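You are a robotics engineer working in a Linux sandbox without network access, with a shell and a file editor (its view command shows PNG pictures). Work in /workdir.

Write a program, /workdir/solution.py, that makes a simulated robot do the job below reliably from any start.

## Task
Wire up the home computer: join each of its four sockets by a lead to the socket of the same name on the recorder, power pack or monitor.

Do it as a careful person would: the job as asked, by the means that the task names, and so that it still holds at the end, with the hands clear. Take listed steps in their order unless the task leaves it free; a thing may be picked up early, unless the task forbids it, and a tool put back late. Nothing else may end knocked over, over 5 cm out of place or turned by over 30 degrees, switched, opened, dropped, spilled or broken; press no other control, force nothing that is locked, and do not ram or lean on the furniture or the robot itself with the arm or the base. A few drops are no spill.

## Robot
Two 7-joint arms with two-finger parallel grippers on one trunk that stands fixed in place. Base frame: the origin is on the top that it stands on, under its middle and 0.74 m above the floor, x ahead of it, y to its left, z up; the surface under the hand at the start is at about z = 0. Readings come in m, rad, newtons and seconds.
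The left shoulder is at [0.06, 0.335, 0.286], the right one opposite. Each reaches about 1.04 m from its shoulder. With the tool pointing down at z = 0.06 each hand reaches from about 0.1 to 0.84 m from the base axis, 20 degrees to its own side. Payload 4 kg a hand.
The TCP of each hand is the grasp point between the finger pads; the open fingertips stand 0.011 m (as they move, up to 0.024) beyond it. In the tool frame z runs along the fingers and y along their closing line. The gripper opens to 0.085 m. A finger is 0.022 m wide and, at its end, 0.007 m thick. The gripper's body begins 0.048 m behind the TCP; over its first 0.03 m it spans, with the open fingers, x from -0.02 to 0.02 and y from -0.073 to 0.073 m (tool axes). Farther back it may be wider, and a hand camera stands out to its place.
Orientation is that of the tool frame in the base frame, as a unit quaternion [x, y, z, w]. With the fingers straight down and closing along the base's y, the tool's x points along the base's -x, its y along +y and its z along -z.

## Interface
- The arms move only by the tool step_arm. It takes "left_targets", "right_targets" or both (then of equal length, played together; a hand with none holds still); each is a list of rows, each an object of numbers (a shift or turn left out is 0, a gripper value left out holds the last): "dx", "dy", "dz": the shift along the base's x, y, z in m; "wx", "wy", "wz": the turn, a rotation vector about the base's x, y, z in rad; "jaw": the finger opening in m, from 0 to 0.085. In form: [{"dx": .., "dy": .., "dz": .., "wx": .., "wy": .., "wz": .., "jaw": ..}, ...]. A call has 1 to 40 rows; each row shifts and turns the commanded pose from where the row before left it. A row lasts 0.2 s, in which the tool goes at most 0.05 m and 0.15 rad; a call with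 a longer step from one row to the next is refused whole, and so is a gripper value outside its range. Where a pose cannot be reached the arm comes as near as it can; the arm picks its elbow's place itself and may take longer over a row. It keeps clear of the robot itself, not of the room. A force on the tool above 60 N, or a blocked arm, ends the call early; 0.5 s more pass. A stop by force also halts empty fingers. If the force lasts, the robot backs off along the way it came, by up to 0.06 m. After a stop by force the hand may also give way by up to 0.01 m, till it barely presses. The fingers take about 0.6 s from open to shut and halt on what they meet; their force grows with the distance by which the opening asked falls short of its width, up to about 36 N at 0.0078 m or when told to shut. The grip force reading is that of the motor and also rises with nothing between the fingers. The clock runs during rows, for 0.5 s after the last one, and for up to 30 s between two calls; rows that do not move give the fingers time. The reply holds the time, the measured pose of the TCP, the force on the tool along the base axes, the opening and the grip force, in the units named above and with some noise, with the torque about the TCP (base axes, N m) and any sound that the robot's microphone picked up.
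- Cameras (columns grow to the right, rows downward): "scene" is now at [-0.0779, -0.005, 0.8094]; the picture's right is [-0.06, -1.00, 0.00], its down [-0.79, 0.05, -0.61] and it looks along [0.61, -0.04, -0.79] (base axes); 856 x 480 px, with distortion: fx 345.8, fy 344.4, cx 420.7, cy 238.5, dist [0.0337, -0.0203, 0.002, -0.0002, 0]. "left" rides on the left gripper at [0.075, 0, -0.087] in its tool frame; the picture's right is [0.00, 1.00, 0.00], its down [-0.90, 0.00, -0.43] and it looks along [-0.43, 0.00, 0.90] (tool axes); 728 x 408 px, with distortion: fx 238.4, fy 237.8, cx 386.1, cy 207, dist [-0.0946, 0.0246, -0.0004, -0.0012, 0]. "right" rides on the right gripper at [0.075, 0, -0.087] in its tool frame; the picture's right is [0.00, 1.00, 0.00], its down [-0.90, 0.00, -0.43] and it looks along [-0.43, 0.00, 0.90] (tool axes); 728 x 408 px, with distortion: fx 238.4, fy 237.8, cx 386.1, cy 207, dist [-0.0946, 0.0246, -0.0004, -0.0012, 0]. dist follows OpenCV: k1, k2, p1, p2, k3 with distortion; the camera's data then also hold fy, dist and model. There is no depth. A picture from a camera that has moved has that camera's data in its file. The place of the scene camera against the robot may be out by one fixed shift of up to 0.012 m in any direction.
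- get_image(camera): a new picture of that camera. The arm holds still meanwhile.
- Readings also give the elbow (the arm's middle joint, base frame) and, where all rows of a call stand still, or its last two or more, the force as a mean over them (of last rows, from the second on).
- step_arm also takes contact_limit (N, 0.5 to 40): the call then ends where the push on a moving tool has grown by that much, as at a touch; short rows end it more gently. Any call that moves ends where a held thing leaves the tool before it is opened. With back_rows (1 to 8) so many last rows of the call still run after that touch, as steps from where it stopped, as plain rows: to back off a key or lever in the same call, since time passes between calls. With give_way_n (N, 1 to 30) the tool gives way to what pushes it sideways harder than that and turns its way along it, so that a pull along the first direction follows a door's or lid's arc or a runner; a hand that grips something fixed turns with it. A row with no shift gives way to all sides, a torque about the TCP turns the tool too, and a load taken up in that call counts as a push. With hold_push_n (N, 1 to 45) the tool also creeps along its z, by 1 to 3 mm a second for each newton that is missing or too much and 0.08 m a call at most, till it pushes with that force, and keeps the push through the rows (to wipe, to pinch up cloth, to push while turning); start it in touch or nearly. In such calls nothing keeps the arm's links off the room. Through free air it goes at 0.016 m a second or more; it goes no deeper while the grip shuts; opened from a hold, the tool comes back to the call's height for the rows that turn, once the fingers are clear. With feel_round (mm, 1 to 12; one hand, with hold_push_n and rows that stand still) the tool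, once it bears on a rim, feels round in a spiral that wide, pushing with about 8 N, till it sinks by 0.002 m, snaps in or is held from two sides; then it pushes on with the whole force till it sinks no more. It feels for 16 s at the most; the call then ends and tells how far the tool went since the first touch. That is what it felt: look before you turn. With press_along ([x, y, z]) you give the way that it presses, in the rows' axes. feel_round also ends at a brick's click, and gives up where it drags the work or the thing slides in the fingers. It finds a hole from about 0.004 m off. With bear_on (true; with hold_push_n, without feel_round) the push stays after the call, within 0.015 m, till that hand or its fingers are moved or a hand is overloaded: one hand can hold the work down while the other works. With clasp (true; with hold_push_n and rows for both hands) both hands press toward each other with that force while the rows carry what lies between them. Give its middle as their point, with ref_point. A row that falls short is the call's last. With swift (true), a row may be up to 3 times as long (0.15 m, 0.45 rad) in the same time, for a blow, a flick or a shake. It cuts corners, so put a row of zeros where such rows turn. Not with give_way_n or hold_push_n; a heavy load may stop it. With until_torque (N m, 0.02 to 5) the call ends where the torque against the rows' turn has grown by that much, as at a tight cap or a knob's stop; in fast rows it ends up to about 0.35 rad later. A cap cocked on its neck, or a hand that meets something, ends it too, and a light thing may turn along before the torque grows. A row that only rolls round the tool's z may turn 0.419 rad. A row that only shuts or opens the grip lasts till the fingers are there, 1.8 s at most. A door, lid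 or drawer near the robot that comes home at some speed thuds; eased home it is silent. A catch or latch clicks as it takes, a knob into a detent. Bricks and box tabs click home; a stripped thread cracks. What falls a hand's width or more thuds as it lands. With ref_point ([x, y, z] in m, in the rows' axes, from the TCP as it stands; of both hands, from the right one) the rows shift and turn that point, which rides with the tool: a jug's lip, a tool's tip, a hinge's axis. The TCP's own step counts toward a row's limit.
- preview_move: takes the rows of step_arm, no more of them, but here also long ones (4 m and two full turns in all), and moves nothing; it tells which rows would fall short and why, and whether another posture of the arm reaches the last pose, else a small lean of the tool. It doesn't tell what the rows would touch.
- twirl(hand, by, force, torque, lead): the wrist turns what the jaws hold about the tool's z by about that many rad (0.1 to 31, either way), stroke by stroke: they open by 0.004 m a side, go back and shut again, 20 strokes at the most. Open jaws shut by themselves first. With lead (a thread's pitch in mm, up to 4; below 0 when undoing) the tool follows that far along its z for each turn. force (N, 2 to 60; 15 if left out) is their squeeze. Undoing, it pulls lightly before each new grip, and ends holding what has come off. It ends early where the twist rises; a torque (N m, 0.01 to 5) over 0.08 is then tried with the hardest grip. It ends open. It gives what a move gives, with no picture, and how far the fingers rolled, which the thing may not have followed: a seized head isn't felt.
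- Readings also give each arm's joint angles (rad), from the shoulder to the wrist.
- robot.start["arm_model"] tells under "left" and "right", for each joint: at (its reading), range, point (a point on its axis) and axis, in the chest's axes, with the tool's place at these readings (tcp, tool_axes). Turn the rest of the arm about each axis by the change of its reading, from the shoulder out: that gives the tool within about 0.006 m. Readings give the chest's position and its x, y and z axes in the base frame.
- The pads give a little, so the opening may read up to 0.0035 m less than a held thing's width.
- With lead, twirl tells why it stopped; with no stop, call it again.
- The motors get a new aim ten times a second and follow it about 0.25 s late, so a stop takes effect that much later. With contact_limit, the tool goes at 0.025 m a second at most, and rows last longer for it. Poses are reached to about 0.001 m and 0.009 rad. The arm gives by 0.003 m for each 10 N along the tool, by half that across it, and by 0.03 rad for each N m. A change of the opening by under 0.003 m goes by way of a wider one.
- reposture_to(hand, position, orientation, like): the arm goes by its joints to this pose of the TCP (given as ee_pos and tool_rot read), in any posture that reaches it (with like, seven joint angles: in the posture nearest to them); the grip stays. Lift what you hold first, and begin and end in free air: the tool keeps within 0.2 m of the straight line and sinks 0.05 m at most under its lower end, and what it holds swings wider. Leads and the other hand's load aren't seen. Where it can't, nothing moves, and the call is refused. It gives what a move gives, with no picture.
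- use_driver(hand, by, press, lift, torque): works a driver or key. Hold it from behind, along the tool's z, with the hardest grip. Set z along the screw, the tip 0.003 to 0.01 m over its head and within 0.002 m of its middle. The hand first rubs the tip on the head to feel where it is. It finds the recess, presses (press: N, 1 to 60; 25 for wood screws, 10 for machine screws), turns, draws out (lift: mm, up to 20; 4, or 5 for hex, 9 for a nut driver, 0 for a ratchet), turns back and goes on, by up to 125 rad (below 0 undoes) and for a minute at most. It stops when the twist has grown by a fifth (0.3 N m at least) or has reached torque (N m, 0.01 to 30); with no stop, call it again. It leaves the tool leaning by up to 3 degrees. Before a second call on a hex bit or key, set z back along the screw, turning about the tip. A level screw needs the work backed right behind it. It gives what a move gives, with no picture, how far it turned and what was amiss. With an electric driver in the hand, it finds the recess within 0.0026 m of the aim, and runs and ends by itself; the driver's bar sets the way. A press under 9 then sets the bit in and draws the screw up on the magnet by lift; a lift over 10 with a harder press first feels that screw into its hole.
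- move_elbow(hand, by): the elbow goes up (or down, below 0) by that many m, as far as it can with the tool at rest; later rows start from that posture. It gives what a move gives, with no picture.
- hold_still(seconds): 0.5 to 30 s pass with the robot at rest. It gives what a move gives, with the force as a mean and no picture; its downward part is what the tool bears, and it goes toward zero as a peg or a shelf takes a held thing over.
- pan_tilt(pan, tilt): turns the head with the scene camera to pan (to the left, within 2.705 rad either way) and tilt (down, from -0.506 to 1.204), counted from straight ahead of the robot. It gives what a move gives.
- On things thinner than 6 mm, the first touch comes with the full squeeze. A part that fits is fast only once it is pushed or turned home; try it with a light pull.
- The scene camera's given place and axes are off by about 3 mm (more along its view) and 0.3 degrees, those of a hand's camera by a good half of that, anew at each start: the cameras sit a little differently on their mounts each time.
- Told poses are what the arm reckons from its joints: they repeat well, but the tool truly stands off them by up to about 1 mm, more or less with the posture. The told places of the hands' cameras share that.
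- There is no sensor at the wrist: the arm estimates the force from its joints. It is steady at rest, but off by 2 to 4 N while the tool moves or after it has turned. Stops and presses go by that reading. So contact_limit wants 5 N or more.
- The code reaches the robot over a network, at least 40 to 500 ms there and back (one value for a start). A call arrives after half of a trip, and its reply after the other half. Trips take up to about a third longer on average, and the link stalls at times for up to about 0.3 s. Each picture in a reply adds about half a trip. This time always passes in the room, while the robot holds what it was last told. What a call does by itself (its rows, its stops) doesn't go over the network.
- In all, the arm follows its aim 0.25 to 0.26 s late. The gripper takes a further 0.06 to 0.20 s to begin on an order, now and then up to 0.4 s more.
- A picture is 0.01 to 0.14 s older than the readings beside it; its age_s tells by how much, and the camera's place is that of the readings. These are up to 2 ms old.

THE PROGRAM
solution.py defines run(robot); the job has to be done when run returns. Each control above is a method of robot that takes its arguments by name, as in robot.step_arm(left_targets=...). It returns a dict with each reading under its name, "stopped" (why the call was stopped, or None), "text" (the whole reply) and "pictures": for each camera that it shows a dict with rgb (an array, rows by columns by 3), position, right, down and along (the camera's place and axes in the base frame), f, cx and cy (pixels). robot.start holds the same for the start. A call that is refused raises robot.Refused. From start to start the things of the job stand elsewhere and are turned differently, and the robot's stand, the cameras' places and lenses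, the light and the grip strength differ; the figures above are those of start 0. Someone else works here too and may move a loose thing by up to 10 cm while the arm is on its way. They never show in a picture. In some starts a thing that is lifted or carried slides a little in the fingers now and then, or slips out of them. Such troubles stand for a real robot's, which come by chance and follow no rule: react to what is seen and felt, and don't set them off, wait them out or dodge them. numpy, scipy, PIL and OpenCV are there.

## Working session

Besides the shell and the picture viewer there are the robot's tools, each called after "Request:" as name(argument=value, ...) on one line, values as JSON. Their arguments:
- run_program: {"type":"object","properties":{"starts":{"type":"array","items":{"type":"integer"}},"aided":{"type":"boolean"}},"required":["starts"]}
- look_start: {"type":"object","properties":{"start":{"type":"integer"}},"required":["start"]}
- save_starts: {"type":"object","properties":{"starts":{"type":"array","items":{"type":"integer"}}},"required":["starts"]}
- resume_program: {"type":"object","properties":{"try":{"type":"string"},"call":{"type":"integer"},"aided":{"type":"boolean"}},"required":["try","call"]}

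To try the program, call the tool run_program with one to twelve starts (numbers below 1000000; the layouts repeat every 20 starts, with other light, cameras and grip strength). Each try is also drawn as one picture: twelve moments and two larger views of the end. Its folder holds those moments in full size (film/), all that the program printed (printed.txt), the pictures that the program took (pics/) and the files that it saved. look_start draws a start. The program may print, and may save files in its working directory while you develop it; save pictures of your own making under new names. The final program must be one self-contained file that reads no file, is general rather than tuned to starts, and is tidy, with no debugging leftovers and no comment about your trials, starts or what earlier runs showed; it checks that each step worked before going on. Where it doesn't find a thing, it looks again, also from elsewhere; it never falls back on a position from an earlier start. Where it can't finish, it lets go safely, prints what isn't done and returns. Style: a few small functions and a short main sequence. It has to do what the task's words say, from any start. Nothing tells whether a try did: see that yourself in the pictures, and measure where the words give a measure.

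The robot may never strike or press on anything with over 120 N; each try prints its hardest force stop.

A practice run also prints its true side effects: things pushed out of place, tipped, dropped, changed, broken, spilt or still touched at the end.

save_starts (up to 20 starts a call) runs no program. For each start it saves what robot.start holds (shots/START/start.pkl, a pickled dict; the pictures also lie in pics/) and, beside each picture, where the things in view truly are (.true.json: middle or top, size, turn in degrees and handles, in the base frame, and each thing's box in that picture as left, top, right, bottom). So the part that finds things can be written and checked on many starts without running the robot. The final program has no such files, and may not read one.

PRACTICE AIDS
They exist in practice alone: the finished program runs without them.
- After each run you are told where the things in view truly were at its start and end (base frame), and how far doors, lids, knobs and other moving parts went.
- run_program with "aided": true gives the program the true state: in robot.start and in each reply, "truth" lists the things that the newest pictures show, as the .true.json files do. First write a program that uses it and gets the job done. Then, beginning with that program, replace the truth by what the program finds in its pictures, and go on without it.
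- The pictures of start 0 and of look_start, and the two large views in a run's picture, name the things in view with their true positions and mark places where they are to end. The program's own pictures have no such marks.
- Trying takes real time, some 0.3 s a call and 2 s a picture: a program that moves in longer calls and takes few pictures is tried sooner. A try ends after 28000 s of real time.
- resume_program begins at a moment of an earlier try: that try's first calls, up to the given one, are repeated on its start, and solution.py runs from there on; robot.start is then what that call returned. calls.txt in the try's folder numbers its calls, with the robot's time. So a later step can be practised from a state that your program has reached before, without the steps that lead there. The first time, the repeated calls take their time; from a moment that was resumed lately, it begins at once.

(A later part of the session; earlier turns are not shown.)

```bash
cd /workdir && cat main.py
```

```text
"""Wires up the home computer: each lead joins the two sockets of one name.

The hand cameras find the sockets by their holes and printed names, and the plugs by colour and shape.
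One plug at a time is gripped from above, lined up with its hole, pushed in till it snaps, and tried with a pull.
"""
from collections import namedtuple
from contextlib import suppress
from dataclasses import dataclass, replace

import cv2
import numpy as np
from scipy.spatial.transform import Rotation

MM = 0.001
UP = np.array([0.0, 0.0, 1.0])
SOCKET_Z = 0.032    # the height of the sockets over the table
PLUG_Z = 0.006      # the height of a lying plug's axis
CARRY_Z = 0.074     # the height of a plug on its way, clear of the devices and of the other leads
GRIP_DEPTH = 0.020  # how far beyond the TCP the fingers hold a plug
NOSE = 0.017        # how far the body of a held plug reaches ahead of the TCP
NARROW, HALF_OPEN, OPEN = 0.022, 0.05, 0.085
POSTURE = [0.0, 0.5, 0.0, 1.4, 0.0, 1.3, 0.0]  # elbow up, every joint far from its ends
SWEEPS = [(0.54, (0.25, 0.05, -0.12, -0.30)), (0.58, (-0.36, -0.20, 0.12, 0.33))]  # lookouts behind the devices
ROUNDS, PATIENCE = 40, 8  # at most so many rounds of work, and so many setbacks in a row

# For each name: the hue of its lead, the length of the pin and the width of the print in mm.
# The plain leads are white (EAR, the long one) and grey (MIC).
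Lead = namedtuple('Lead', 'hue pin print_width')
LEADS = {'MIC': Lead('plain', 0.014, 23), 'EAR': Lead('plain', 0.014, 26),
         'POWER': Lead('blue', 0.010, 43), 'VIDEO': Lead('yellow', 0.010, 38)}

# A plug from above, as patches (from and to along it, from and to at either side, in mm) with their weights:
# the body and the cable are there, and nothing lies beside them or ahead of them.
PLUG_PATCHES = [((-16, 13), (2.5, 6), 0.7), ((16, 40), (0, 2), 0.3), ((-16, 13), (7, 11), -0.45),
                ((20, 40), (4.5, 8), -0.25), ((-26, -18), (3, 7), -0.25), ((-42, -34), (0, 4), -0.15)]
# Places along a plug and its widths there, in mm. Strong colours bleed in a picture and look a third wider.
PLUG_OUTLINE = [-34, -29, -22, -17, 15, 20, 32], [0.5, 3, 4, 13.5, 13.5, 8.5, 5.5]


@dataclass(eq=False)
class Socket:
    name: str
    at: np.ndarray
    yaw: float  # the way its face looks
    fit: float
    filled: bool = False


@dataclass(eq=False)
class Plug:
    hue: str
    at: np.ndarray  # the middle of its body
    yaw: float      # the way from its pin to its cable
    fit: float
    view: 'View'
    name: str = ''


class Setback(Exception):
    """A step has not worked."""


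# ---------------------------------------------------------------- geometry

def heading(yaw):
    return np.array([np.cos(yaw), np.sin(yaw), 0.0])


def across(yaw):
    return heading(yaw + np.pi / 2)


def facing(yaw, lean=0.0, roll=0.0):
    """Fingers down, closing across the yaw, with the camera on the yaw's side looking back."""
    return Rotation.from_euler('ZYX', [yaw, lean, np.pi + roll])


def raised(point, z):
    return np.array([point[0], point[1], z])


def apart(a, b):
    return np.linalg.norm(a[:2] - b[:2])


def span(low, high, step=1.0):
    """Evenly spaced lengths in m, given in mm."""
    return np.arange(low, high + step / 2, step) * MM


def grid(origin, first, second, a, b):
    """The points origin + a * first + b * second, with a down the rows and b along them."""
    return origin + a[:, None, None] * first + b[None, :, None] * second


def level_grid(origin, yaw, a, b):
    return grid(origin, heading(yaw), across(yaw), a, b)


def ramp(values, low, high):
    return np.clip((values - low) / (high - low), 0, 1)


# ---------------------------------------------------------------- seeing

class View:
    """A picture with its camera, and its colours measured against the green of the table."""

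    def __init__(self, picture):
        self.picture = picture
        self.eye = np.array(picture['position'], float)
        self.axes = np.array([picture[key] for key in ('right', 'down', 'along')], float)
        rgb = cv2.GaussianBlur(np.asarray(picture['rgb'], np.float32), (0, 0), 0.6)
        log = np.log(rgb + 4)
        self.light = log.max(axis=2)
        tint = log[..., [0, 2]] - log[..., [1]]
        green = (tint[..., 0] < -0.08) & (tint[..., 1] < -0.05) & (rgb[..., 1] > 35)
        tint -= np.median(tint[green], axis=0) if green.any() else -0.2
        table = np.float32((np.abs(tint).max(axis=2) < 0.09) & green)
        drift = cv2.GaussianBlur(np.dstack([tint * table[..., None], table]), (0, 0), 20)
        red, blue = cv2.split(tint - drift[..., :2] / (drift[..., 2:] + 0.02))
        self.warmth = red - blue
        self.thing = ramp(np.hypot(red, blue), 0.11, 0.21)
        self.hues = {'yellow': ramp(-blue, 0.35, 0.65), 'blue': ramp(blue - red, 0.3, 0.6),
                     'plain': self.thing * ramp(red, 0, 0.05) * ramp(blue, -0.05, 0)}

    def pixels(self, points):
        local = (points - self.eye) @ self.axes.T
        x, y = (local[..., i] / np.maximum(local[..., 2], MM) for i in (0, 1))
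        k1, k2, p1, p2, k3 = self.picture['dist']
        r2 = x * x + y * y
        gain = 1 + r2 * (k1 + r2 * (k2 + r2 * k3))
        u = self.picture['f'] * (x * gain + 2 * p1 * x * y + p2 * (r2 + 2 * x * x)) + self.picture['cx']
        v = self.picture['fy'] * (y * gain + 2 * p2 * x * y + p1 * (r2 + 2 * y * y)) + self.picture['cy']
        return np.float32(np.clip([u, v], -10, 5000))

    def sample(self, image, points, unseen=0.0):
        """What one of this view's images holds where a grid of points is seen."""
        return cv2.remap(image, *self.pixels(points), cv2.INTER_LINEAR, borderValue=unseen)


def peaks(score, floor, reach):
    """The rows and columns of the local maxima over a floor, the best first."""
    top = (score >= cv2.dilate(score, np.ones((2 * reach + 1,) * 2, np.uint8))) & (score > floor)
    return sorted(map(tuple, np.argwhere(top)), key=lambda at: -score[at])


def find_holes(view, middle, deep, wide, step):
    """Dark holes in evenly lit upright rings at the sockets' height, the plainest first."""
    points = level_grid(raised(middle, SOCKET_Z), 0, span(-deep, deep, step), span(-wide, wide, step))

    def circle(radius, count):
        turns = np.arange(count) * 2 * np.pi / count
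        return np.array([view.sample(view.light, points + radius * np.array([0, np.cos(turn), np.sin(turn)]))
                         for turn in turns])
    ring, hole = circle(5.7 * MM, 8), circle(1.2 * MM, 4).mean(axis=0)
    score = cv2.GaussianBlur(ring.mean(axis=0) - 2 * ring.std(axis=0) - hole, (0, 0), 0.7 / step) * (hole > 1)
    return [points[at] for at in peaks(score, 0.18, int(8 / step))]


def lettering(name):
    """How a name is printed, at 1 mm a pixel."""
    ink, width = np.zeros((60, 300), np.uint8), LEADS[name].print_width
    cv2.putText(ink, name, (5, 50), cv2.FONT_HERSHEY_SIMPLEX, 2, 255, 6)
    x, y, w, h = cv2.boundingRect(ink)
    ink = cv2.resize(np.float32(ink[y:y + h, x:x + w]), (2 * width, 18), interpolation=cv2.INTER_AREA)
    ink = cv2.GaussianBlur(np.pad(ink, ((4, 4), (49 - width, 49 - width))), (0, 0), 2)
    return cv2.resize(ink, (49, 13), interpolation=cv2.INTER_AREA)


def find_names(view, middle, deep, wide, yaw):
    """Names printed dark or light on upright faces round a place, each as the socket that would lie under it."""
    places = level_grid(raised(middle, SOCKET_Z), yaw, span(-deep, deep), span(-wide - 24, wide + 24))
    heights = span(10, 22)[::-1]
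    strips = view.sample(view.light, np.concatenate(places[:, None] + heights[:, None, None] * UP))
    for name in LEADS:
        fits = np.abs(cv2.matchTemplate(strips, lettering(name), cv2.TM_CCOEFF_NORMED)[::len(heights)])
        for row, column in peaks(fits, 0.75, 8):
            yield Socket(name, places[row, column + 24], yaw, fits[row, column])


def find_sockets(view, middle, deep, wide):
    """The sockets round a place: names with a hole under them, or with a plug that stands out from there."""
    for yaw in np.radians(np.arange(-30, 31, 10)):
        for socket in find_names(view, middle, deep, wide, yaw):
            holes = find_holes(view, socket.at, 5, 3, 1.0)
            if holes:
                yield replace(socket, at=holes[0])
            elif shows_plugged(view, socket):
                yield replace(socket, filled=True)


def face_yaw(view, hole):
    """The way a face looks, from the run of the level edges above and below one of its sockets."""
    def sharpness(yaw):
        strip = view.sample(view.light, level_grid(hole, yaw, span(-55, 55, 0.5), span(-32, 32)))
        return np.sum(np.diff(strip.mean(axis=1)) ** 2)
    return max(np.radians(np.arange(-35, 35.1, 0.5)), key=sharpness)


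def shows_plugged(view, socket):
    """Whether the tail of a plug stands out from a socket, at the socket's height."""
    tail = level_grid(socket.at, socket.yaw, span(30, 48), span(-15, 15))
    return view.sample(view.hues[LEADS[socket.name].hue], tail).max(axis=1).mean() > 0.7


def plug_pattern(yaw):
    """Weights that add up to 1 over a lone plug, at 1 mm a pixel."""
    def within(values, low, high):
        return ramp(values, low - 0.5, low + 0.5) * ramp(values, high + 0.5, high - 0.5)
    x, y = np.mgrid[-42:43, -42:43]
    along, side = x * np.cos(yaw) + y * np.sin(yaw), np.abs(y * np.cos(yaw) - x * np.sin(yaw))
    patches = [(within(along, *long) * within(side, *wide), weight) for long, wide, weight in PLUG_PATCHES]
    return np.float32(sum(patch * weight / patch.sum() for patch, weight in patches))


def broad_things(view, points):
    """Where a grid of 1 mm shows things far wider than a lead: devices, fingers or the floor."""
    disc = cv2.getStructuringElement(cv2.MORPH_ELLIPSE, (31, 31))
    broad = cv2.morphologyEx(view.sample(view.thing, points, unseen=1.0), cv2.MORPH_OPEN, disc)
    return cv2.dilate(broad, np.ones((5, 5), np.uint8))


def find_plugs(view, hue, middle, deep, wide, yaws):
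    """What looks like a lying plug of one hue round a place, the best fit first."""
    points = level_grid(raised(middle, PLUG_Z), 0, span(-deep - 42, deep + 42), span(-wide - 42, wide + 42))
    mask = view.sample(view.hues[hue], points) - (broad_things(view, points) if hue == 'plain' else 0)
    mask = np.maximum(mask, 0.5 * view.sample(view.hues['yellow'] + view.hues['blue'], points))
    fits = np.array([cv2.matchTemplate(mask, plug_pattern(yaw), cv2.TM_CCORR) for yaw in yaws])
    fit, yaw, places = fits.max(axis=0), yaws[fits.argmax(axis=0)], points[42:-42, 42:-42]
    return [Plug(hue, places[at], yaw[at], fit[at], view) for at in peaks(fit, 0.45, 6)]


def paleness(plug):
    """About 0.27 for a white plug and 0.08 for a grey one: white is warmer and brighter, or it glares."""
    view = plug.view
    body = level_grid(plug.at, plug.yaw, span(-10, 10), span(-2, 2))
    around = level_grid(plug.at, plug.yaw, span(-20, 20, 2), span(-24, 24, 2))
    table = np.average(view.sample(view.light, around), weights=1.001 - view.sample(view.thing, around))
    warmth, light = (np.median(view.sample(image, body)) for image in (view.warmth, view.light))
    return warmth + 0.3 * (light - table) + 0.15 * ramp(np.exp(light), 214, 254)


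def crowding(plug):
    """The share of the fingers' way round a plug that other things take up."""
    view, along, side = plug.view, span(-18, 22), span(-20, 20)
    points = level_grid(plug.at, plug.yaw, along, side)
    beside = np.abs(side) > np.interp(along, [16 * MM, 22 * MM], [8.5 * MM, 6.5 * MM])[:, None]
    on_top = sum(view.sample(view.hues[hue], points) for hue in ('yellow', 'blue') if hue != plug.hue)
    return np.where(beside, view.sample(view.thing, points), on_top).mean()


def intrusion(plug, first, last):
    """The width of other leads in the fingers' way, for each mm along a plug, as a close view shows them."""
    points = level_grid(plug.at, plug.yaw, span(first - 30, last + 30), span(-49, 49))
    slender = (plug.view.sample(plug.view.thing, points) - broad_things(plug.view, points))[30:-30, 30:-30]
    outline = np.interp(np.arange(first, last + 1), *PLUG_OUTLINE) * (1 if plug.hue == 'plain' else 1.35)
    return (ramp(slender, 0.3, 0.9).sum(axis=1) - outline).clip(0)


def lies_clear(plug):
    return intrusion(plug, -36, 32).sum() < 35


def roomiest_hold(plug):
    """How far behind its middle a plug or its cable leaves most room for the fingers."""
    behind, taken = span(-14, 40), np.convolve(intrusion(plug, -27, 53), np.ones(27) / 27, 'valid')
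    return behind[np.argmin(taken + 25 * np.abs(behind))]


def edge_roll(plug):
    """How far the hand has to lean to keep within the table's sides while it grips a plug."""
    sides = span(-90, 90)
    band = plug.view.sample(plug.view.thing, level_grid(plug.at, 0, span(0, 60), sides), unseen=1.0)
    table = sides[band.mean(axis=0) < 0.6]
    if not table.size:
        return 0.0
    return float(np.clip((ramp(table[-1], 0.042, 0) - ramp(-table[0], 0.042, 0)) * 0.45, -0.35, 0.35))


def held_sideways(view, hue, middle, yaw):
    """How far to the side of a place the picture shows the plug in the fingers."""
    sides = span(-10, 10, 0.1)
    tail = view.sample(view.hues[hue], level_grid(middle, yaw, span(16, 27), sides))
    if tail.max(axis=1).mean() < 0.7:
        raise Setback('the plug is not seen in the fingers')
    fits = cv2.GaussianBlur(tail - 0.5, (0, 0), sigmaX=25, sigmaY=1)
    return np.median(sides[fits.argmax(axis=1)])


# ---------------------------------------------------------------- moving

class Arm:
    """One arm with its latest readings and the sounds heard in its moves."""

    def __init__(self, robot, side):
        self.robot, self.side, self.sign = robot, side, 1 if side == 'left' else -1
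        self.reply, self.heard = robot.start, ''

    @property
    def at(self):
        return np.array(self.reply[self.side + '_ee_pos'], float)

    @property
    def turn(self):
        return Rotation.from_quat(self.reply[self.side + '_tool_rot'])

    @property
    def width(self):
        return self.reply[self.side + '_grip_width']

    def look(self):
        return View(self.robot.get_image(camera=self.side)['pictures'][self.side])

    def heed(self, reply):
        self.reply = reply
        self.heard += ' '.join(line for line in reply['text'].splitlines() if 'heard' in line)
        if reply['stopped']:
            raise Setback(f"the {self.side} arm was stopped: {reply['stopped']}")

    def play(self, rows, **limits):
        for first in range(0, len(rows), 40):
            self.heed(self.robot.step_arm(**{self.side + '_targets': rows[first:first + 40]}, **limits))

    def shift(self, by, step=0.04):
        self.play(straight(by, np.zeros(3), step))

    def set_jaw(self, jaw):
        self.play([{'jaw': jaw}])

    def travel(self, *poses, step=0.04, jaw=None, **limits):
        """Goes through the poses in straight lines, and checks that it has got to the last."""
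< truncated lines 334-379 >
...turn] / count).tolist()))
    return [dict(row) for _ in range(count)]


def nearer_arm(arms, *places):
    """The arm for work at these places, once the other one is out of its way."""
    arm, idle = arms if np.mean([place[1] for place in places]) > -0.02 else arms[::-1]
    if idle.at[2] < 0.25:
        idle.park()
    return arm


# ---------------------------------------------------------------- looking round

def survey(arms, aside):
    """All sockets, two of each name, as the hands see them from behind the devices."""
    seen = []
    for x, sweep in SWEEPS:
        for y in sweep:
            place = np.array([x, y + aside / 2, 0.14])
            arm = nearer_arm(arms, place)
            arm.travel((raised(place, 0.2), facing(0, 0.3)), arm.in_reach(place, facing(0, 0.6)), jaw=OPEN)
            seen += find_sockets(arm.look(), place - 0.11 * heading(0), 130, 180)
        sockets = []
        for socket in sorted(seen, key=lambda socket: -socket.fit):
            namesakes = [other for other in sockets if other.name == socket.name]
            if socket.fit > 0.8 and len(namesakes) < 2 and all(apart(socket.at, s.at) > 0.07 for s in namesakes):
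                sockets.append(socket)
        if len(sockets) == 2 * len(LEADS):
            return sockets
    raise Setback('not all sockets are seen')


def inspect(arm, socket):
    """Looks at a socket from close by, and brings its place and its state up to date."""
    for aside in (0, 0.03, -0.03):
        place = raised(socket.at + 0.06 * heading(socket.yaw) + aside * across(socket.yaw), 0.10)
        arm.travel((place, facing(socket.yaw, 0.2)), jaw=OPEN)
        view = arm.look()
        seen = [other for other in find_sockets(view, socket.at, 24, 15) if other.name == socket.name]
        if seen:
            best = min(seen, key=lambda other: (other.filled, -other.fit))
            socket.at, socket.yaw, socket.filled = best.at, face_yaw(view, best.at), best.filled
            return
    raise Setback(f'the {socket.name} socket is not where it was')


def lies_free(plug, sockets):
    """Whether a plug lies behind the devices, and is not one that stands in a socket."""
    nearest = min(sockets, key=lambda socket: abs(socket.at[1] - plug.at[1]))
    out, aside = ((plug.at - nearest.at) @ way(nearest.yaw) for way in (heading, across))
    return out > (0.035 if nearest.filled and abs(aside) < 0.03 else 0.012 if abs(aside) < 0.04 else -0.03)


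def loose_plugs(arms, sockets, corrections, aside):
    """The plugs on the table, named after their leads, as both hands see them from above."""
    seen, wanted = [], [socket.name for socket in sockets if not socket.filled]
    row = sorted(sockets, key=lambda socket: -socket.at[1])
    halves = row[:len(row) // 2], row[len(row) // 2:]
    places = [np.median([socket.at for socket in half], axis=0) + [0.16, aside, 0] for half in halves]
    for arm, place in sorted(zip(arms, places), key=lambda pair: pair[0].at[2]):
        arm.travel(arm.risen(0.15), arm.in_reach(raised(place, 0.22), facing(0, 0.1)), jaw=OPEN)
        view = arm.look()
        for hue in {LEADS[name].hue for name in wanted}:
            seen += find_plugs(view, hue, place, 160, 260, np.radians(np.arange(-110, 111, 10)))
    plugs = []
    for plug in sorted(seen, key=lambda plug: 0.4 * abs(plug.at[1] - plug.view.eye[1]) - plug.fit):
        room = sum(LEADS[name].hue == plug.hue for name in wanted) - sum(other.hue == plug.hue for other in plugs)
        settled = plugs + [close for close in corrections if not close.name]
        if room and lies_free(plug, sockets) and not any(same(plug, other) for other in settled):
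            plugs.append(plug)
    name_plugs(plugs, wanted, corrections)
    return plugs


def same(plug, other):
    return plug.hue == other.hue and apart(plug.at, other.at) < 0.012


def name_plugs(plugs, wanted, corrections):
    """Gives each plug its lead's name. Where all plain ones are seen, the palest are the white ones."""
    plain = sorted((plug for plug in plugs if plug.hue == 'plain'), key=paleness)
    names = ['MIC'] * wanted.count('MIC') + ['EAR'] * wanted.count('EAR')
    if len(plain) < len(names) or any(plug.fit < 0.62 for plug in plain):
        names = ['EAR' if paleness(plug) > 0.155 else 'MIC' for plug in plain]
    for plug in plugs:
        from_afar = names[plain.index(plug)] if plug in plain else 'POWER' if plug.hue == 'blue' else 'VIDEO'
        plug.name = next((close.name for close in corrections[::-1] if same(plug, close)), from_afar)


# ---------------------------------------------------------------- planning

def in_lane(places, socket):
    """How much (0 to 1) places lie under the cable that a plug in this socket holds up."""
    out, aside = ((places - socket.at) @ way(socket.yaw) for way in (heading, across))
    return ramp(np.abs(aside), 0.036, 0.022) * ramp(out, 0.17, 0.13)


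def pairings(plugs, sockets):
    """Each loose plug with its socket: the left end of a lead goes to the left socket."""
    for name in LEADS:
        ends = sorted((plug for plug in plugs if plug.name == name), key=lambda plug: plug.at[1])
        free = sorted((s for s in sockets if s.name == name and not s.filled), key=lambda s: s.at[1])
        if len(ends) == len(free):
            yield from zip(ends, free)
        elif free:
            yield from ((plug, min(free, key=lambda s: apart(s.at, plug.at))) for plug in ends)


def next_job(plugs, sockets, tries):
    """The plug to take next, and its socket, or None where it is only to be laid out of another's way."""
    def blockers(plug, socket):
        return [other for other in plugs if other is not plug and in_lane(other.at, socket) > 0.4]

    def cost(pair):
        plug, socket = pair
        buries = sum(in_lane(other.at, socket) for other in plugs if other is not plug)
        return (12 * crowding(plug) + buries + 4 * max(0, 0.7 - plug.fit) + 0.3 * tries[plug.name]
                - 3 * abs(edge_roll(plug)) - 5 * plug.at[0] - abs(plug.at[1] - np.mean([s.at[1] for s in sockets])))
    pairs = list(pairings(plugs, sockets))
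    if not pairs:
        raise Setback('no plug is seen for the open sockets')
    plug, socket = min(pairs, key=cost)
    in_the_way = [other for other in blockers(plug, socket) if tries[other.name] < 2 and crowding(other) < 0.1]
    return (in_the_way[0], None) if in_the_way else (plug, socket)


def free_spot(plug, sockets):
    """A bare place near a plug, out from under the cables of the other sockets."""
    along, side = span(-110, 110, 2), span(-130, 130, 2)
    points = level_grid(plug.at, 0, along, side)
    behind, beside = ((points - plug.at) @ way(plug.yaw) for way in (heading, across))
    own = (behind > -0.036) & (behind < 0.07) & (np.abs(beside) < 0.01)
    clutter = plug.view.sample(plug.view.thing, points, unseen=1.0) * ~own
    cost = 6 * cv2.blur(clutter, (25, 35)) + 2 * cv2.blur(clutter, (51, 45))
    for socket in sockets:
        own_lane = socket.name == plug.name and not socket.filled
        out, aside = ((points - socket.at) @ way(socket.yaw) for way in (heading, across))
        near_face = ramp(out, 0.055, 0.04) * (np.abs(aside) < 0.07)
        cost = cost + 2 * near_face + (0 if own_lane else in_lane(points, socket))
    way = np.hypot(1.5 * along[:, None], side[None, :])
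    cost = cost + 5 * way + 9 * ((way < 0.03) | (way > 0.085))
    return points[np.unravel_index(cost.argmin(), cost.shape)]


# ---------------------------------------------------------------- handling

def holding_at(place, yaw, roll=0.0, above=0.0):
    """The pose in which the fingers hold a plug whose middle is at a place, or stand that far above it."""
    turn = facing(yaw, 0, roll)
    return place + MM * heading(yaw) - (GRIP_DEPTH + 0.006 * abs(roll) + above) * turn.apply(UP), turn


def hover(arm, plug, roll):
    """Goes over a plug and gives it as it is seen from there: without a name, if there is none."""
    arm.travel(arm.risen(0.11), holding_at(plug.at, plug.yaw, roll, 0.06), jaw=HALF_OPEN)
    seen = find_plugs(arm.look(), plug.hue, plug.at, 16, 16, plug.yaw + np.radians(np.arange(-30, 31, 2)))
    if not seen or seen[0].fit < 0.6:
        return replace(plug, name='')
    pale = paleness(seen[0])
    if plug.hue == 'plain' and lies_clear(seen[0]) and not 0.165 < pale < 0.205:
        return replace(seen[0], name='EAR' if pale > 0.185 else 'MIC')
    return replace(seen[0], name=plug.name)


def grip(arm, plug, roll, behind):
    """Comes down with a narrow jaw, so far behind a plug's middle. Tells whether the fingers hold its body alone."""
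    hold = plug.at + behind * heading(plug.yaw)
    arm.travel(holding_at(hold, plug.yaw, roll, 0.05), jaw=NARROW)
    place, turn = holding_at(hold, plug.yaw, roll)
    arm.travel((place, turn), step=0.008)
    arm.set_jaw(0.0)
    if arm.width < 0.5 * MM:
        raise Setback(f'the fingers have missed the {plug.name} plug')
    return 0.009 < arm.width < 0.0126 and arm.at[2] - place[2] < 2.5 * MM


def let_go(arm, lift=0.06):
    arm.set_jaw(float(np.clip(arm.width + 0.008, NARROW, OPEN)))
    arm.shift(-lift * arm.turn.apply(UP), 0.015)


def lay_aside(arm, spot, yaw):
    """Draws the plug in the fingers to a spot and lets it go. Going back first slackens any cable between them."""
    (start, start_turn), (end, end_turn) = (arm.at, arm.turn), holding_at(spot, yaw)
    low, clear = 0.008 * UP, 0.018
    arm.travel((start + low, start_turn), (end + low, end_turn), (end + MM * UP, end_turn), step=0.008)
    let_go(arm, clear)
    arm.travel((start + clear * UP, start_turn), (start + 0.06 * UP, start_turn), step=0.01)
    arm.rise(0.28)


def carry(arm, place, turn):
    """Takes the plug in the fingers up, over and down to a pose, and stops where it or its lead catches."""
    top = CARRY_Z + GRIP_DEPTH
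    arm.travel((raised(arm.at, top), arm.turn), (raised(place, top), turn), (place, turn), contact_limit=12)
    if arm.width < 0.009:
        raise Setback('the plug has slipped out of the fingers')


def line_up(arm, socket, depth):
    """Brings the pin right before the hole, as the camera sees both through the gap between the fingers."""
    lead, normal, side = LEADS[socket.name], heading(socket.yaw), across(socket.yaw)
    for _ in range(3):
        view, middle = arm.look(), arm.at - depth * UP
        holes = find_holes(view, socket.at, 14, 9, 0.25)
        if not holes:
            raise Setback(f'the {socket.name} hole is not seen before the plug')
        off = (holes[0] - middle) @ side - held_sideways(view, lead.hue, middle, socket.yaw)
        correction = off * side + (SOCKET_Z - middle[2]) * UP
        if abs(off) < 3 * MM:
            arm.shift(correction - ((middle - holes[0]) @ normal - NOSE - lead.pin - 0.006) * normal, 0.006)
            return
        arm.shift(correction)
    raise Setback(f'the plug does not line up with the {socket.name} hole')


def has_snapped(arm):
    """Whether a plug was heard snapping in, and not popping out since."""
    return arm.heard.rfind('snap') > arm.heard.rfind('pop')


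def push_home(arm, socket):
    """Feels the pin into the hole, pushes briskly till it snaps, and tries it with a light pull."""
    normal = heading(socket.yaw)
    aim = arm.at @ normal

    def drive(to, step):
        nonlocal aim
        arm.shift((to - aim) * normal, step)
        aim = to
        return arm.at @ normal
    for _ in range(12):
        if drive(aim - 2.5 * MM, 1.3 * MM) - aim > 2.2 * MM:
            break
    for _ in range(5):
        pushed = drive(arm.at @ normal - 14 * MM, 0.02)
        eased = drive(pushed, 0.004)
        if has_snapped(arm):
            drive(eased + 3 * MM, 1.5 * MM)
            drive(eased, 0.004)
        if has_snapped(arm):
            return
    raise Setback(f'the plug has not gone home in the {socket.name} socket')


def plug_in(arm, socket, roll):
    """Takes the plug in the fingers to its socket, or back to where it lay."""
    pick_up, normal = (arm.at + 2 * MM * UP, arm.turn), heading(socket.yaw)
    depth = (arm.at[2] - PLUG_Z) / np.cos(roll)
    before = socket.at + (NOSE + LEADS[socket.name].pin + 0.022) * normal + depth * UP
    try:
        carry(arm, before, facing(socket.yaw))
        line_up(arm, socket, depth)
        push_home(arm, socket)
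    except Setback:
        if arm.width > 0.009:
            arm.shift(max(0, (before - arm.at) @ normal) * normal, 0.005)
            carry(arm, *pick_up)
        raise
    let_go(arm)
    inspect(arm, socket)
    if not socket.filled:
        raise Setback(f'the plug has not stayed in the {socket.name} socket')


def work(arms, sockets, tries, corrections, aside):
    """Looks over the table and puts in one plug, or lays one where the fingers can get at it."""
    plug, socket = next_job(loose_plugs(arms, sockets, corrections, aside), sockets, tries)
    arm = nearer_arm(arms, plug.at, (socket or plug).at)
    arm.heard = ''
    if socket:
        inspect(arm, socket)
        if socket.filled:
            return
    tries[plug.name] += 1
    roll = edge_roll(plug)
    close = hover(arm, plug, roll)
    if close.name != plug.name:
        corrections.append(close)
        return
    corrections.clear()
    ready = socket and (lies_clear(close) or tries[plug.name] > 4 and roomiest_hold(close) == 0)
    behind, yaw = 0 if ready else roomiest_hold(close), np.clip(close.yaw, -0.4, 0.4)
    if grip(arm, close, roll, behind) and ready:
        plug_in(arm, socket, roll)
        tries[plug.name] = 0
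    else:
        lay_aside(arm, free_spot(plug, sockets) + behind * heading(yaw), yaw)
    if 'pop' in arm.heard:
        raise Setback('a plug was heard coming out')


def recover(arms):
    """Frees the hands and brings them up into the working posture."""
    for arm in sorted(arms, key=lambda arm: arm.at[2]):
        if arm.width < 0.04:
            let_go(arm)
        arm.straighten_up()


def wired(sockets):
    return all(socket.filled for socket in sockets)


def run(robot):
    arms = [Arm(robot, 'left'), Arm(robot, 'right')]
    sockets, corrections, tries, setbacks, afresh = [], [], dict.fromkeys(LEADS, 0), 0, True
    for _ in range(ROUNDS):
        aside = (0, 0.06, -0.06)[setbacks % 3]
        try:
            if afresh or wired(sockets):
                recover(arms)
                sockets, afresh = survey(arms, aside), False
            if wired(sockets):
                break
            work(arms, sockets, tries, corrections, aside)
            setbacks = 0
        except (Setback, robot.Refused) as why:
            print(f'Looking again: {why}.')
            corrections, setbacks, afresh = [], setbacks + 1, True
            if setbacks == PATIENCE:
                break
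    with suppress(Setback, robot.Refused):
        recover(arms)
    open_names = [name for name in LEADS if sum(s.filled for s in sockets if s.name == name) < 2]
    print('Not joined: ' + ', '.join(open_names) if open_names else 'All four leads are plugged in.')
```

```bash
cd /workdir && cat shim.py && ls runs && grep -nE "^##|SETB" runs/019_start28/out.txt | tail -60
```

```text
# ======== development logging only ========
import pickle, traceback, sys as _sys
_run = run
_L = []
def _note(*a): _L.append(' '.join(str(x) for x in a))
np.set_printoptions(precision=4, suppress=True, linewidth=200)
class _Proxy:
    def __init__(s, r): s.r, s.start, s.Refused, s.n, s.frames = r, r.start, r.Refused, 0, []
    def __getattr__(s, name):
        def call(**kw):
            f = _sys._getframe(1); chain = []
            while f and f.f_code.co_name != 'run':
                if f.f_code.co_name not in ('play', 'heed', 'wrapped', 'drive', 'look'): chain.append(f.f_code.co_name)
                f = f.f_back
            who = '/'.join(chain[:2][::-1])
            try: st = getattr(s.r, name)(**kw)
            except s.r.Refused as e: _note('REFUSED', name, e); raise
            s.n += 1
            if name == 'get_image':
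                s.frames.append(dict(n=s.n, tag=who, hand=kw['camera'], truth=st.get('truth'))); _note(f"{s.n:3d} picture {kw['camera']} {who}", [l for l in st['text'].split('\n') if 'heard' in l] or '')
                return st
            h = kw.get('hand') or ('left' if 'left_targets' in kw else 'right')
            rows = kw.get(h + '_targets', []); d = np.array([sum(r.get(k, 0) for r in rows) for k in ('dx', 'dy', 'dz')])
            last = s.__dict__.get('last', s.start); got = np.array(st[h + '_ee_pos']) - last[h + '_ee_pos']; s.last = st
            extra = [l for l in st['text'].split('\n') if not l.startswith(('left_', 'right_', 'left joints', 'right joints', 't:', 'chest', 'head', 'stops so'))]
            _note(f"{s.n:3d} {h[0]} {who:22s} t={st['t']} at={np.array(st[h+'_ee_pos'])} cmd={(d*1000).round(1)} short={((d-got)*1000).round(1)} F={st[h+'_contact_force']} w={st[h+'_grip_width']}", extra or '', st['stopped'] or '', st[h + '_joint angles'] if name != 'step_arm' else '', 'E', np.round(st[h + '_elbow'], 3))
            return st
        return call
def _show(v):
    if isinstance(v, Plug): return f"Plug({v.name or v.hue} {v.at[:2]} yaw={np.degrees(v.yaw):.0f} fit={v.fit:.2f} crowd={crowding(v):.3f} clear={lies_clear(v)}" + (f" pale={paleness(v):.3f})" if v.hue == 'plain' else ')')
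    if isinstance(v, Socket): return f"Socket({v.name} {v.at[:2]} {np.degrees(v.yaw):.1f} {'F' if v.filled else 'open'})"
    if isinstance(v, (list, tuple)): return '[' + ', '.join(map(_show, v)) + ']'
    return str(v)
def _wrap(name, arg=None):
    fn = globals()[name]
    def wrapped(*a, **k):
        try: out = fn(*a, **k)
        except Setback as e: _note('SETBACK in', name, e); raise
        _note('##', name, _show(out if arg is None else a[arg])); return out
    globals()[name] = wrapped
for _n in ('survey', 'loose_plugs', 'next_job', 'hover', 'grip', 'free_spot', 'roomiest_hold', 'held_sideways'): _wrap(_n)
for _n in ('inspect', 'push_home'): _wrap(_n, 1)
def run(robot):
    p = _Proxy(robot)
    try: _run(p)
    except Exception: _note(traceback.format_exc()); raise
    finally:
        open('out.txt', 'w').write('\n'.join(_L)); pickle.dump(p.frames, open('log.pkl', 'wb'))
002_start1
003_start9
004_start9
005_start13
006_start0
006_start3
006_start7
007_start1
007_start10
007_start11
007_start12
007_start13
007_start18
007_start2
007_start5
007_start6
007_start8
008_start13
009_start1
009_start11
009_start14
009_start4
009_start6
009_start7
012_start0
012_start2
012_start3
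012_start4
012_start5
012_start8
012_start9
013_start10
013_start12
013_start15
013_start16
013_start17
013_start18
013_start19
013_start8
014_start8
015_start8
016_start8
017_start8
018_start8
019_start20
019_start21
019_start22
019_start23
019_start24
019_start25
019_start26
019_start27
019_start28
019_start29
019_start31
019_start33
020_start28
021_start106
021_start128
021_start138
021_start28
152:## loose_plugs [Plug(POWER [ 0.605  -0.0755] yaw=0 fit=0.88 crowd=0.003 clear=True), Plug(EAR [ 0.5185 -0.154 ] yaw=10 fit=0.86 crowd=0.000 clear=True pale=0.371), Plug(VIDEO [ 0.587  -0.1085] yaw=10 fit=0.88 crowd=0.015 clear=False), Plug(MIC [ 0.5505 -0.204 ] yaw=-10 fit=0.80 crowd=0.000 clear=True pale=0.074), Plug(VIDEO [0.516  0.2775] yaw=10 fit=0.79 crowd=0.097 clear=False)]
153:## next_job [Plug(POWER [ 0.605  -0.0755] yaw=0 fit=0.88 crowd=0.003 clear=True), Socket(POWER [ 0.454 -0.057] 0.0 open)]
157:## inspect Socket(POWER [ 0.451 -0.055] 0.5 open)
160:## hover Plug(POWER [ 0.602  -0.0745] yaw=-2 fit=0.92 crowd=0.000 clear=True)
164:## grip True
167:## held_sideways 0.0014499999999999594
178:## push_home Socket(POWER [ 0.451 -0.055] 0.5 open)
183:## inspect Socket(POWER [ 0.45  -0.055] 0.0 F)
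185:SETBACK in loose_plugs the right hand has not got where it was sent
217:## survey [Socket(VIDEO [0.453 0.003] 0.0 open), Socket(MIC [ 0.449 -0.203] 0.0 open), Socket(EAR [ 0.453 -0.146] 0.0 open), Socket(VIDEO [0.459 0.286] 0.0 open), Socket(MIC [ 0.45  -0.315] 0.0 F), Socket(EAR [ 0.453 -0.373] 0.0 F), Socket(POWER [ 0.448 -0.053] 0.0 F), Socket(POWER [0.453 0.115] 0.0 F)]
222:## loose_plugs [Plug(VIDEO [ 0.543 -0.137] yaw=20 fit=0.87 crowd=0.187 clear=False), Plug(MIC [ 0.5525 -0.204 ] yaw=-10 fit=0.85 crowd=0.000 clear=True pale=0.081), Plug(EAR [ 0.521 -0.157] yaw=10 fit=0.84 crowd=0.144 clear=False pale=0.338), Plug(VIDEO [0.677 0.257] yaw=-80 fit=0.46 crowd=0.000 clear=False)]
223:## next_job [Plug(MIC [ 0.5525 -0.204 ] yaw=-10 fit=0.85 crowd=0.000 clear=True pale=0.081), Socket(MIC [ 0.449 -0.203] 0.0 open)]
227:## inspect Socket(MIC [ 0.451 -0.205] 0.0 open)
230:## hover Plug(MIC [ 0.5535 -0.205 ] yaw=-6 fit=0.92 crowd=0.000 clear=True pale=0.094)
234:## grip True
237:## held_sideways 0.001799999999999958
250:## push_home Socket(MIC [ 0.451 -0.205] 0.0 open)
255:## inspect Socket(MIC [ 0.45  -0.205] 0.5 F)
260:## loose_plugs [Plug(VIDEO [ 0.5385 -0.136 ] yaw=20 fit=0.81 crowd=0.225 clear=False), Plug(EAR [ 0.522 -0.156] yaw=10 fit=0.83 crowd=0.156 clear=False pale=0.312), Plug(VIDEO [0.516 0.278] yaw=10 fit=0.77 crowd=0.101 clear=False)]
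261:## next_job [Plug(VIDEO [0.516 0.278] yaw=10 fit=0.77 crowd=0.101 clear=False), Socket(VIDEO [0.459 0.286] 0.0 open)]
265:## inspect Socket(VIDEO [0.46  0.287] -3.5 open)
268:## hover Plug(VIDEO [0.517 0.28 ] yaw=14 fit=0.94 crowd=0.001 clear=True)
272:## grip True
275:## held_sideways 0.0004999999999999627
286:## push_home Socket(VIDEO [0.46  0.287] -3.5 open)
291:## inspect Socket(VIDEO [0.46  0.286] -3.5 F)
296:## loose_plugs [Plug(VIDEO [ 0.542 -0.137] yaw=20 fit=0.86 crowd=0.216 clear=False), Plug(EAR [ 0.5195 -0.154 ] yaw=10 fit=0.81 crowd=0.170 clear=False pale=0.403)]
297:## next_job [Plug(VIDEO [ 0.542 -0.137] yaw=20 fit=0.86 crowd=0.216 clear=False), Socket(VIDEO [0.453 0.003] 0.0 open)]
300:SETBACK in inspect the right hand has not got where it was sent
324:## survey [Socket(VIDEO [0.448 0.007] 0.0 open), Socket(EAR [ 0.449 -0.143] 0.0 open), Socket(MIC [ 0.448 -0.203] 0.0 F), Socket(EAR [ 0.453 -0.373] 0.0 F), Socket(VIDEO [0.459 0.286] 0.0 F), Socket(MIC [ 0.45  -0.312] 0.0 F), Socket(POWER [0.453 0.115] 0.0 F), Socket(POWER [ 0.453 -0.057] 0.0 F)]
329:## loose_plugs [Plug(VIDEO [ 0.5405 -0.1355] yaw=20 fit=0.82 crowd=0.211 clear=False), Plug(EAR [ 0.5185 -0.1545] yaw=10 fit=0.80 crowd=0.158 clear=False pale=0.404)]
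330:## next_job [Plug(VIDEO [ 0.5405 -0.1355] yaw=20 fit=0.82 crowd=0.211 clear=False), Socket(VIDEO [0.448 0.007] 0.0 open)]
334:## inspect Socket(VIDEO [0.45  0.005] 0.5 open)
337:## hover Plug(VIDEO [ 0.5385 -0.1375] yaw=22 fit=0.96 crowd=0.172 clear=False)
341:SETBACK in grip the fingers have missed the VIDEO plug
359:## survey [Socket(VIDEO [0.453 0.003] 0.0 open), Socket(EAR [ 0.448 -0.143] 0.0 open), Socket(MIC [ 0.449 -0.207] 0.0 F), Socket(MIC [ 0.45  -0.313] 0.0 F), Socket(EAR [ 0.453 -0.373] 0.0 F), Socket(POWER [ 0.454 -0.056] 0.0 F), Socket(VIDEO [0.458 0.286] 0.0 F), Socket(POWER [0.454 0.115] 0.0 F)]
364:## loose_plugs [Plug(VIDEO [ 0.5365 -0.135 ] yaw=20 fit=0.86 crowd=0.207 clear=False), Plug(EAR [ 0.5195 -0.153 ] yaw=10 fit=0.84 crowd=0.179 clear=False pale=0.415)]
365:## next_job [Plug(VIDEO [ 0.5365 -0.135 ] yaw=20 fit=0.86 crowd=0.207 clear=False), Socket(VIDEO [0.453 0.003] 0.0 open)]
369:## inspect Socket(VIDEO [0.45  0.005] 0.5 open)
372:## hover Plug(VIDEO [ 0.5355 -0.137 ] yaw=22 fit=0.96 crowd=0.187 clear=False)
375:SETBACK in grip the right hand has not got where it was sent
393:## survey [Socket(MIC [ 0.448 -0.206] 0.0 F), Socket(EAR [ 0.453 -0.146] 0.0 open), Socket(VIDEO [0.447 0.008] 0.0 open), Socket(MIC [ 0.45  -0.315] 0.0 F), Socket(EAR [ 0.453 -0.373] 0.0 F), Socket(VIDEO [0.459 0.286] 0.0 F), Socket(POWER [ 0.448 -0.054] 0.0 F), Socket(POWER [0.453 0.116] 0.0 F)]
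398:## loose_plugs [Plug(VIDEO [ 0.5395 -0.136 ] yaw=20 fit=0.87 crowd=0.203 clear=False), Plug(EAR [ 0.5215 -0.155 ] yaw=10 fit=0.85 crowd=0.169 clear=False pale=0.355)]
399:## next_job [Plug(VIDEO [ 0.5395 -0.136 ] yaw=20 fit=0.87 crowd=0.203 clear=False), Socket(VIDEO [0.447 0.008] 0.0 open)]
403:## inspect Socket(VIDEO [0.449 0.005] 0.0 open)
406:## hover Plug(VIDEO [ 0.5365 -0.136 ] yaw=20 fit=0.96 crowd=0.193 clear=False)
410:SETBACK in grip the fingers have missed the VIDEO plug
428:## survey [Socket(EAR [ 0.449 -0.143] 0.0 open), Socket(MIC [ 0.448 -0.203] 0.0 F), Socket(VIDEO [0.448 0.007] 0.0 open), Socket(VIDEO [0.459 0.286] 0.0 F), Socket(MIC [ 0.45  -0.312] 0.0 F), Socket(EAR [ 0.453 -0.373] 0.0 F), Socket(POWER [0.453 0.115] 0.0 F), Socket(POWER [ 0.448 -0.054] 0.0 F)]
433:## loose_plugs [Plug(EAR [ 0.5175 -0.1535] yaw=10 fit=0.85 crowd=0.159 clear=False pale=0.387), Plug(VIDEO [ 0.5375 -0.133 ] yaw=20 fit=0.87 crowd=0.175 clear=False)]
434:## next_job [Plug(EAR [ 0.5175 -0.1535] yaw=10 fit=0.85 crowd=0.159 clear=False pale=0.387), Socket(EAR [ 0.449 -0.143] 0.0 open)]
438:## inspect Socket(EAR [ 0.45  -0.146] 0.0 open)
441:## hover Plug(EAR [ 0.5205 -0.1535] yaw=8 fit=0.97 crowd=0.147 clear=False pale=0.407)
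445:SETBACK in grip the fingers have missed the EAR plug
463:## survey [Socket(EAR [ 0.448 -0.143] 0.0 open), Socket(VIDEO [0.453 0.003] 0.0 open), Socket(MIC [ 0.449 -0.207] 0.0 F), Socket(EAR [ 0.453 -0.374] 0.0 F), Socket(MIC [ 0.45  -0.313] 0.0 F), Socket(VIDEO [0.459 0.286] 0.0 F), Socket(POWER [ 0.453 -0.056] 0.0 F), Socket(POWER [0.454 0.115] 0.0 F)]
468:## loose_plugs [Plug(EAR [ 0.5185 -0.155 ] yaw=10 fit=0.88 crowd=0.167 clear=False pale=0.387), Plug(VIDEO [ 0.5325 -0.134 ] yaw=20 fit=0.85 crowd=0.165 clear=False)]
469:## next_job [Plug(VIDEO [ 0.5325 -0.134 ] yaw=20 fit=0.85 crowd=0.165 clear=False), Socket(VIDEO [0.453 0.003] 0.0 open)]
473:## inspect Socket(VIDEO [0.45  0.004] 0.5 open)
476:## hover Plug(VIDEO [ 0.5315 -0.136 ] yaw=20 fit=0.96 crowd=0.161 clear=False)
480:## grip False
481:## free_spot [ 0.5245 -0.106   0.006 ]
```

```bash
cd /workdir && sed -n 328,385p main.py && cat main.py shim.py > solution.py && sed -n 288,300p runs/019_start28/calls.txt; grep -nE "^(27[0-9]) " runs/019_start28/out.txt | cut -c1-200
```

```text
    def set_jaw(self, jaw):
        self.play([{'jaw': jaw}])

    def travel(self, *poses, step=0.04, jaw=None, **limits):
        """Goes through the poses in straight lines, and checks that it has got to the last."""
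        rows, (place, turn) = [], (self.at, self.turn)
        for next_place, next_turn in poses:
            rows += straight(next_place - place, (next_turn * turn.inv()).as_rotvec(), step)
            place, turn = next_place, next_turn
        if jaw is not None:
            rows[0]['jaw'] = jaw
        self.play(rows + [{'dx': 0.0}], **limits)
        if np.linalg.norm(self.at - place) > 0.008:
            raise Setback(f'the {self.side} hand has not got where it was sent')

    def in_reach(self, place, turn):
        """The nearest pose toward the shoulder that the arm takes without stretching."""
        shoulder = np.array([0.06, 0.335 * self.sign, 0.286])
        wrist = place - 0.31 * turn.apply(UP) - shoulder
        return place - raised(wrist, 0) * max(0, 1 - np.sqrt(0.71 ** 2 - wrist[2] ** 2) / np.hypot(*wrist[:2])), turn

    def risen(self, z):
        """The present pose, at this height at least."""
        return raised(self.at, max(self.at[2], z)), self.turn

    def park(self):
        self.travel((np.array([0.5, 0.33 * self.sign, 0.28]), facing(0)))

    def rise(self, z):
        """Goes up with open fingers. If a lead has caught in them, slackens it toward the devices till it drops."""
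        low, turn = self.risen(0.095)
        self.set_jaw(OPEN)
        try:
            self.travel(self.risen(z), contact_limit=7)
        except Setback:
            self.travel((low, turn))
            self.travel((low - np.clip(low[0] - 0.42, 0, 0.07) * heading(0), turn), contact_limit=7)
            raise

    def straighten_up(self):
        """Rises into free air and takes the working posture, with the elbow up so that it does not swing wide."""
        self.heed(self.robot.move_elbow(hand=self.side, by=0.2))
        self.rise(0.36)
        self.heed(self.robot.reposture_to(hand=self.side, position=[0.5, 0.3 * self.sign, 0.36],
                                          orientation=facing(0).as_quat().tolist(), like=POSTURE))


def straight(shift, turn, step):
    """The rows of a straight move."""
    count = int(max(1, np.ceil(np.linalg.norm(shift) / step), np.ceil(np.linalg.norm(turn) / 0.14)))
    row = dict(zip(('dx', 'dy', 'dz', 'wx', 'wy', 'wz'), (np.r_[shift, turn] / count).tolist()))
    return [dict(row) for _ in range(count)]


def nearer_arm(arms, *places):
    """The arm for work at these places, once the other one is out of its way."""
    arm, idle = arms if np.mean([place[1] for place in places]) > -0.02 else arms[::-1]
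    if idle.at[2] < 0.25:
288 547.2 s reposture_to
289 549.7 s step_arm
290 549.8 s get_image
291 554.6 s step_arm
292 554.7 s get_image
293 559.3 s step_arm
294 562.9 s step_arm
295 563.0 s get_image
296 567.2 s step_arm
297 567.4 s get_image
298 571.4 s step_arm
299 571.5 s get_image
300 574.6 s step_arm
326:270 picture right work/loose_plugs 
327:271 l loose_plugs/travel     t=509.5 at=[0.6132 0.0609 0.2202] cmd=[ 113.3 -269.9  -59.4] short=[-0.3 -0.  -0.2] F=[1.3, -1.0, 0.3] w=0.0851 ['hardest press of base, trunk or arm so far: 105 N']  
328:272 picture left work/loose_plugs 
331:273 l park/travel            t=512.8 at=[0.5006 0.33   0.2806] cmd=[-113.2  269.1   59.8] short=[-0.6  0.  -0.6] F=[2.6, -0.7, -0.7] w=0.0851 ['hardest press of base, trunk or arm so far: 105 N'] 
332:274 r inspect/travel         t=515.3 at=[0.5082 0.0071 0.0996] cmd=[-102.   263.8 -120.3] short=[-0.3 -0.2  0.2] F=[-2.8, -1.7, 0.3] w=0.0849 ['hardest press of base, trunk or arm so far: 105 N'] 
333:275 picture right work/inspect 
335:276 r hover/travel           t=517.7 at=[ 0.5418 -0.1355  0.087 ] cmd=[  33.2 -142.3  -13.6] short=[-0.4  0.3 -1. ] F=[-2.0, -1.3, -0.9] w=0.0499 ['hardest press of base, trunk or arm so far: 105 
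336:277 picture right work/hover 
338:278 r grip/travel            t=519.0 at=[ 0.5393 -0.137   0.0754] cmd=[ -2.4  -1.6 -11. ] short=[ 0.1 -0.1  0.6] F=[-0.9, -0.9, 0.6] w=0.0221 ['hardest press of base, trunk or arm so far: 105 N'] 
339:279 r grip/travel            t=521.3 at=[ 0.5413 -0.1346  0.0309] cmd=[  0.1  -0.1 -49.4] short=[-1.9 -2.5 -4.9] F=[0.0, 0.8, 8.5] w=0.0237 ['hardest press of base, trunk or arm so far: 105 N']  
```

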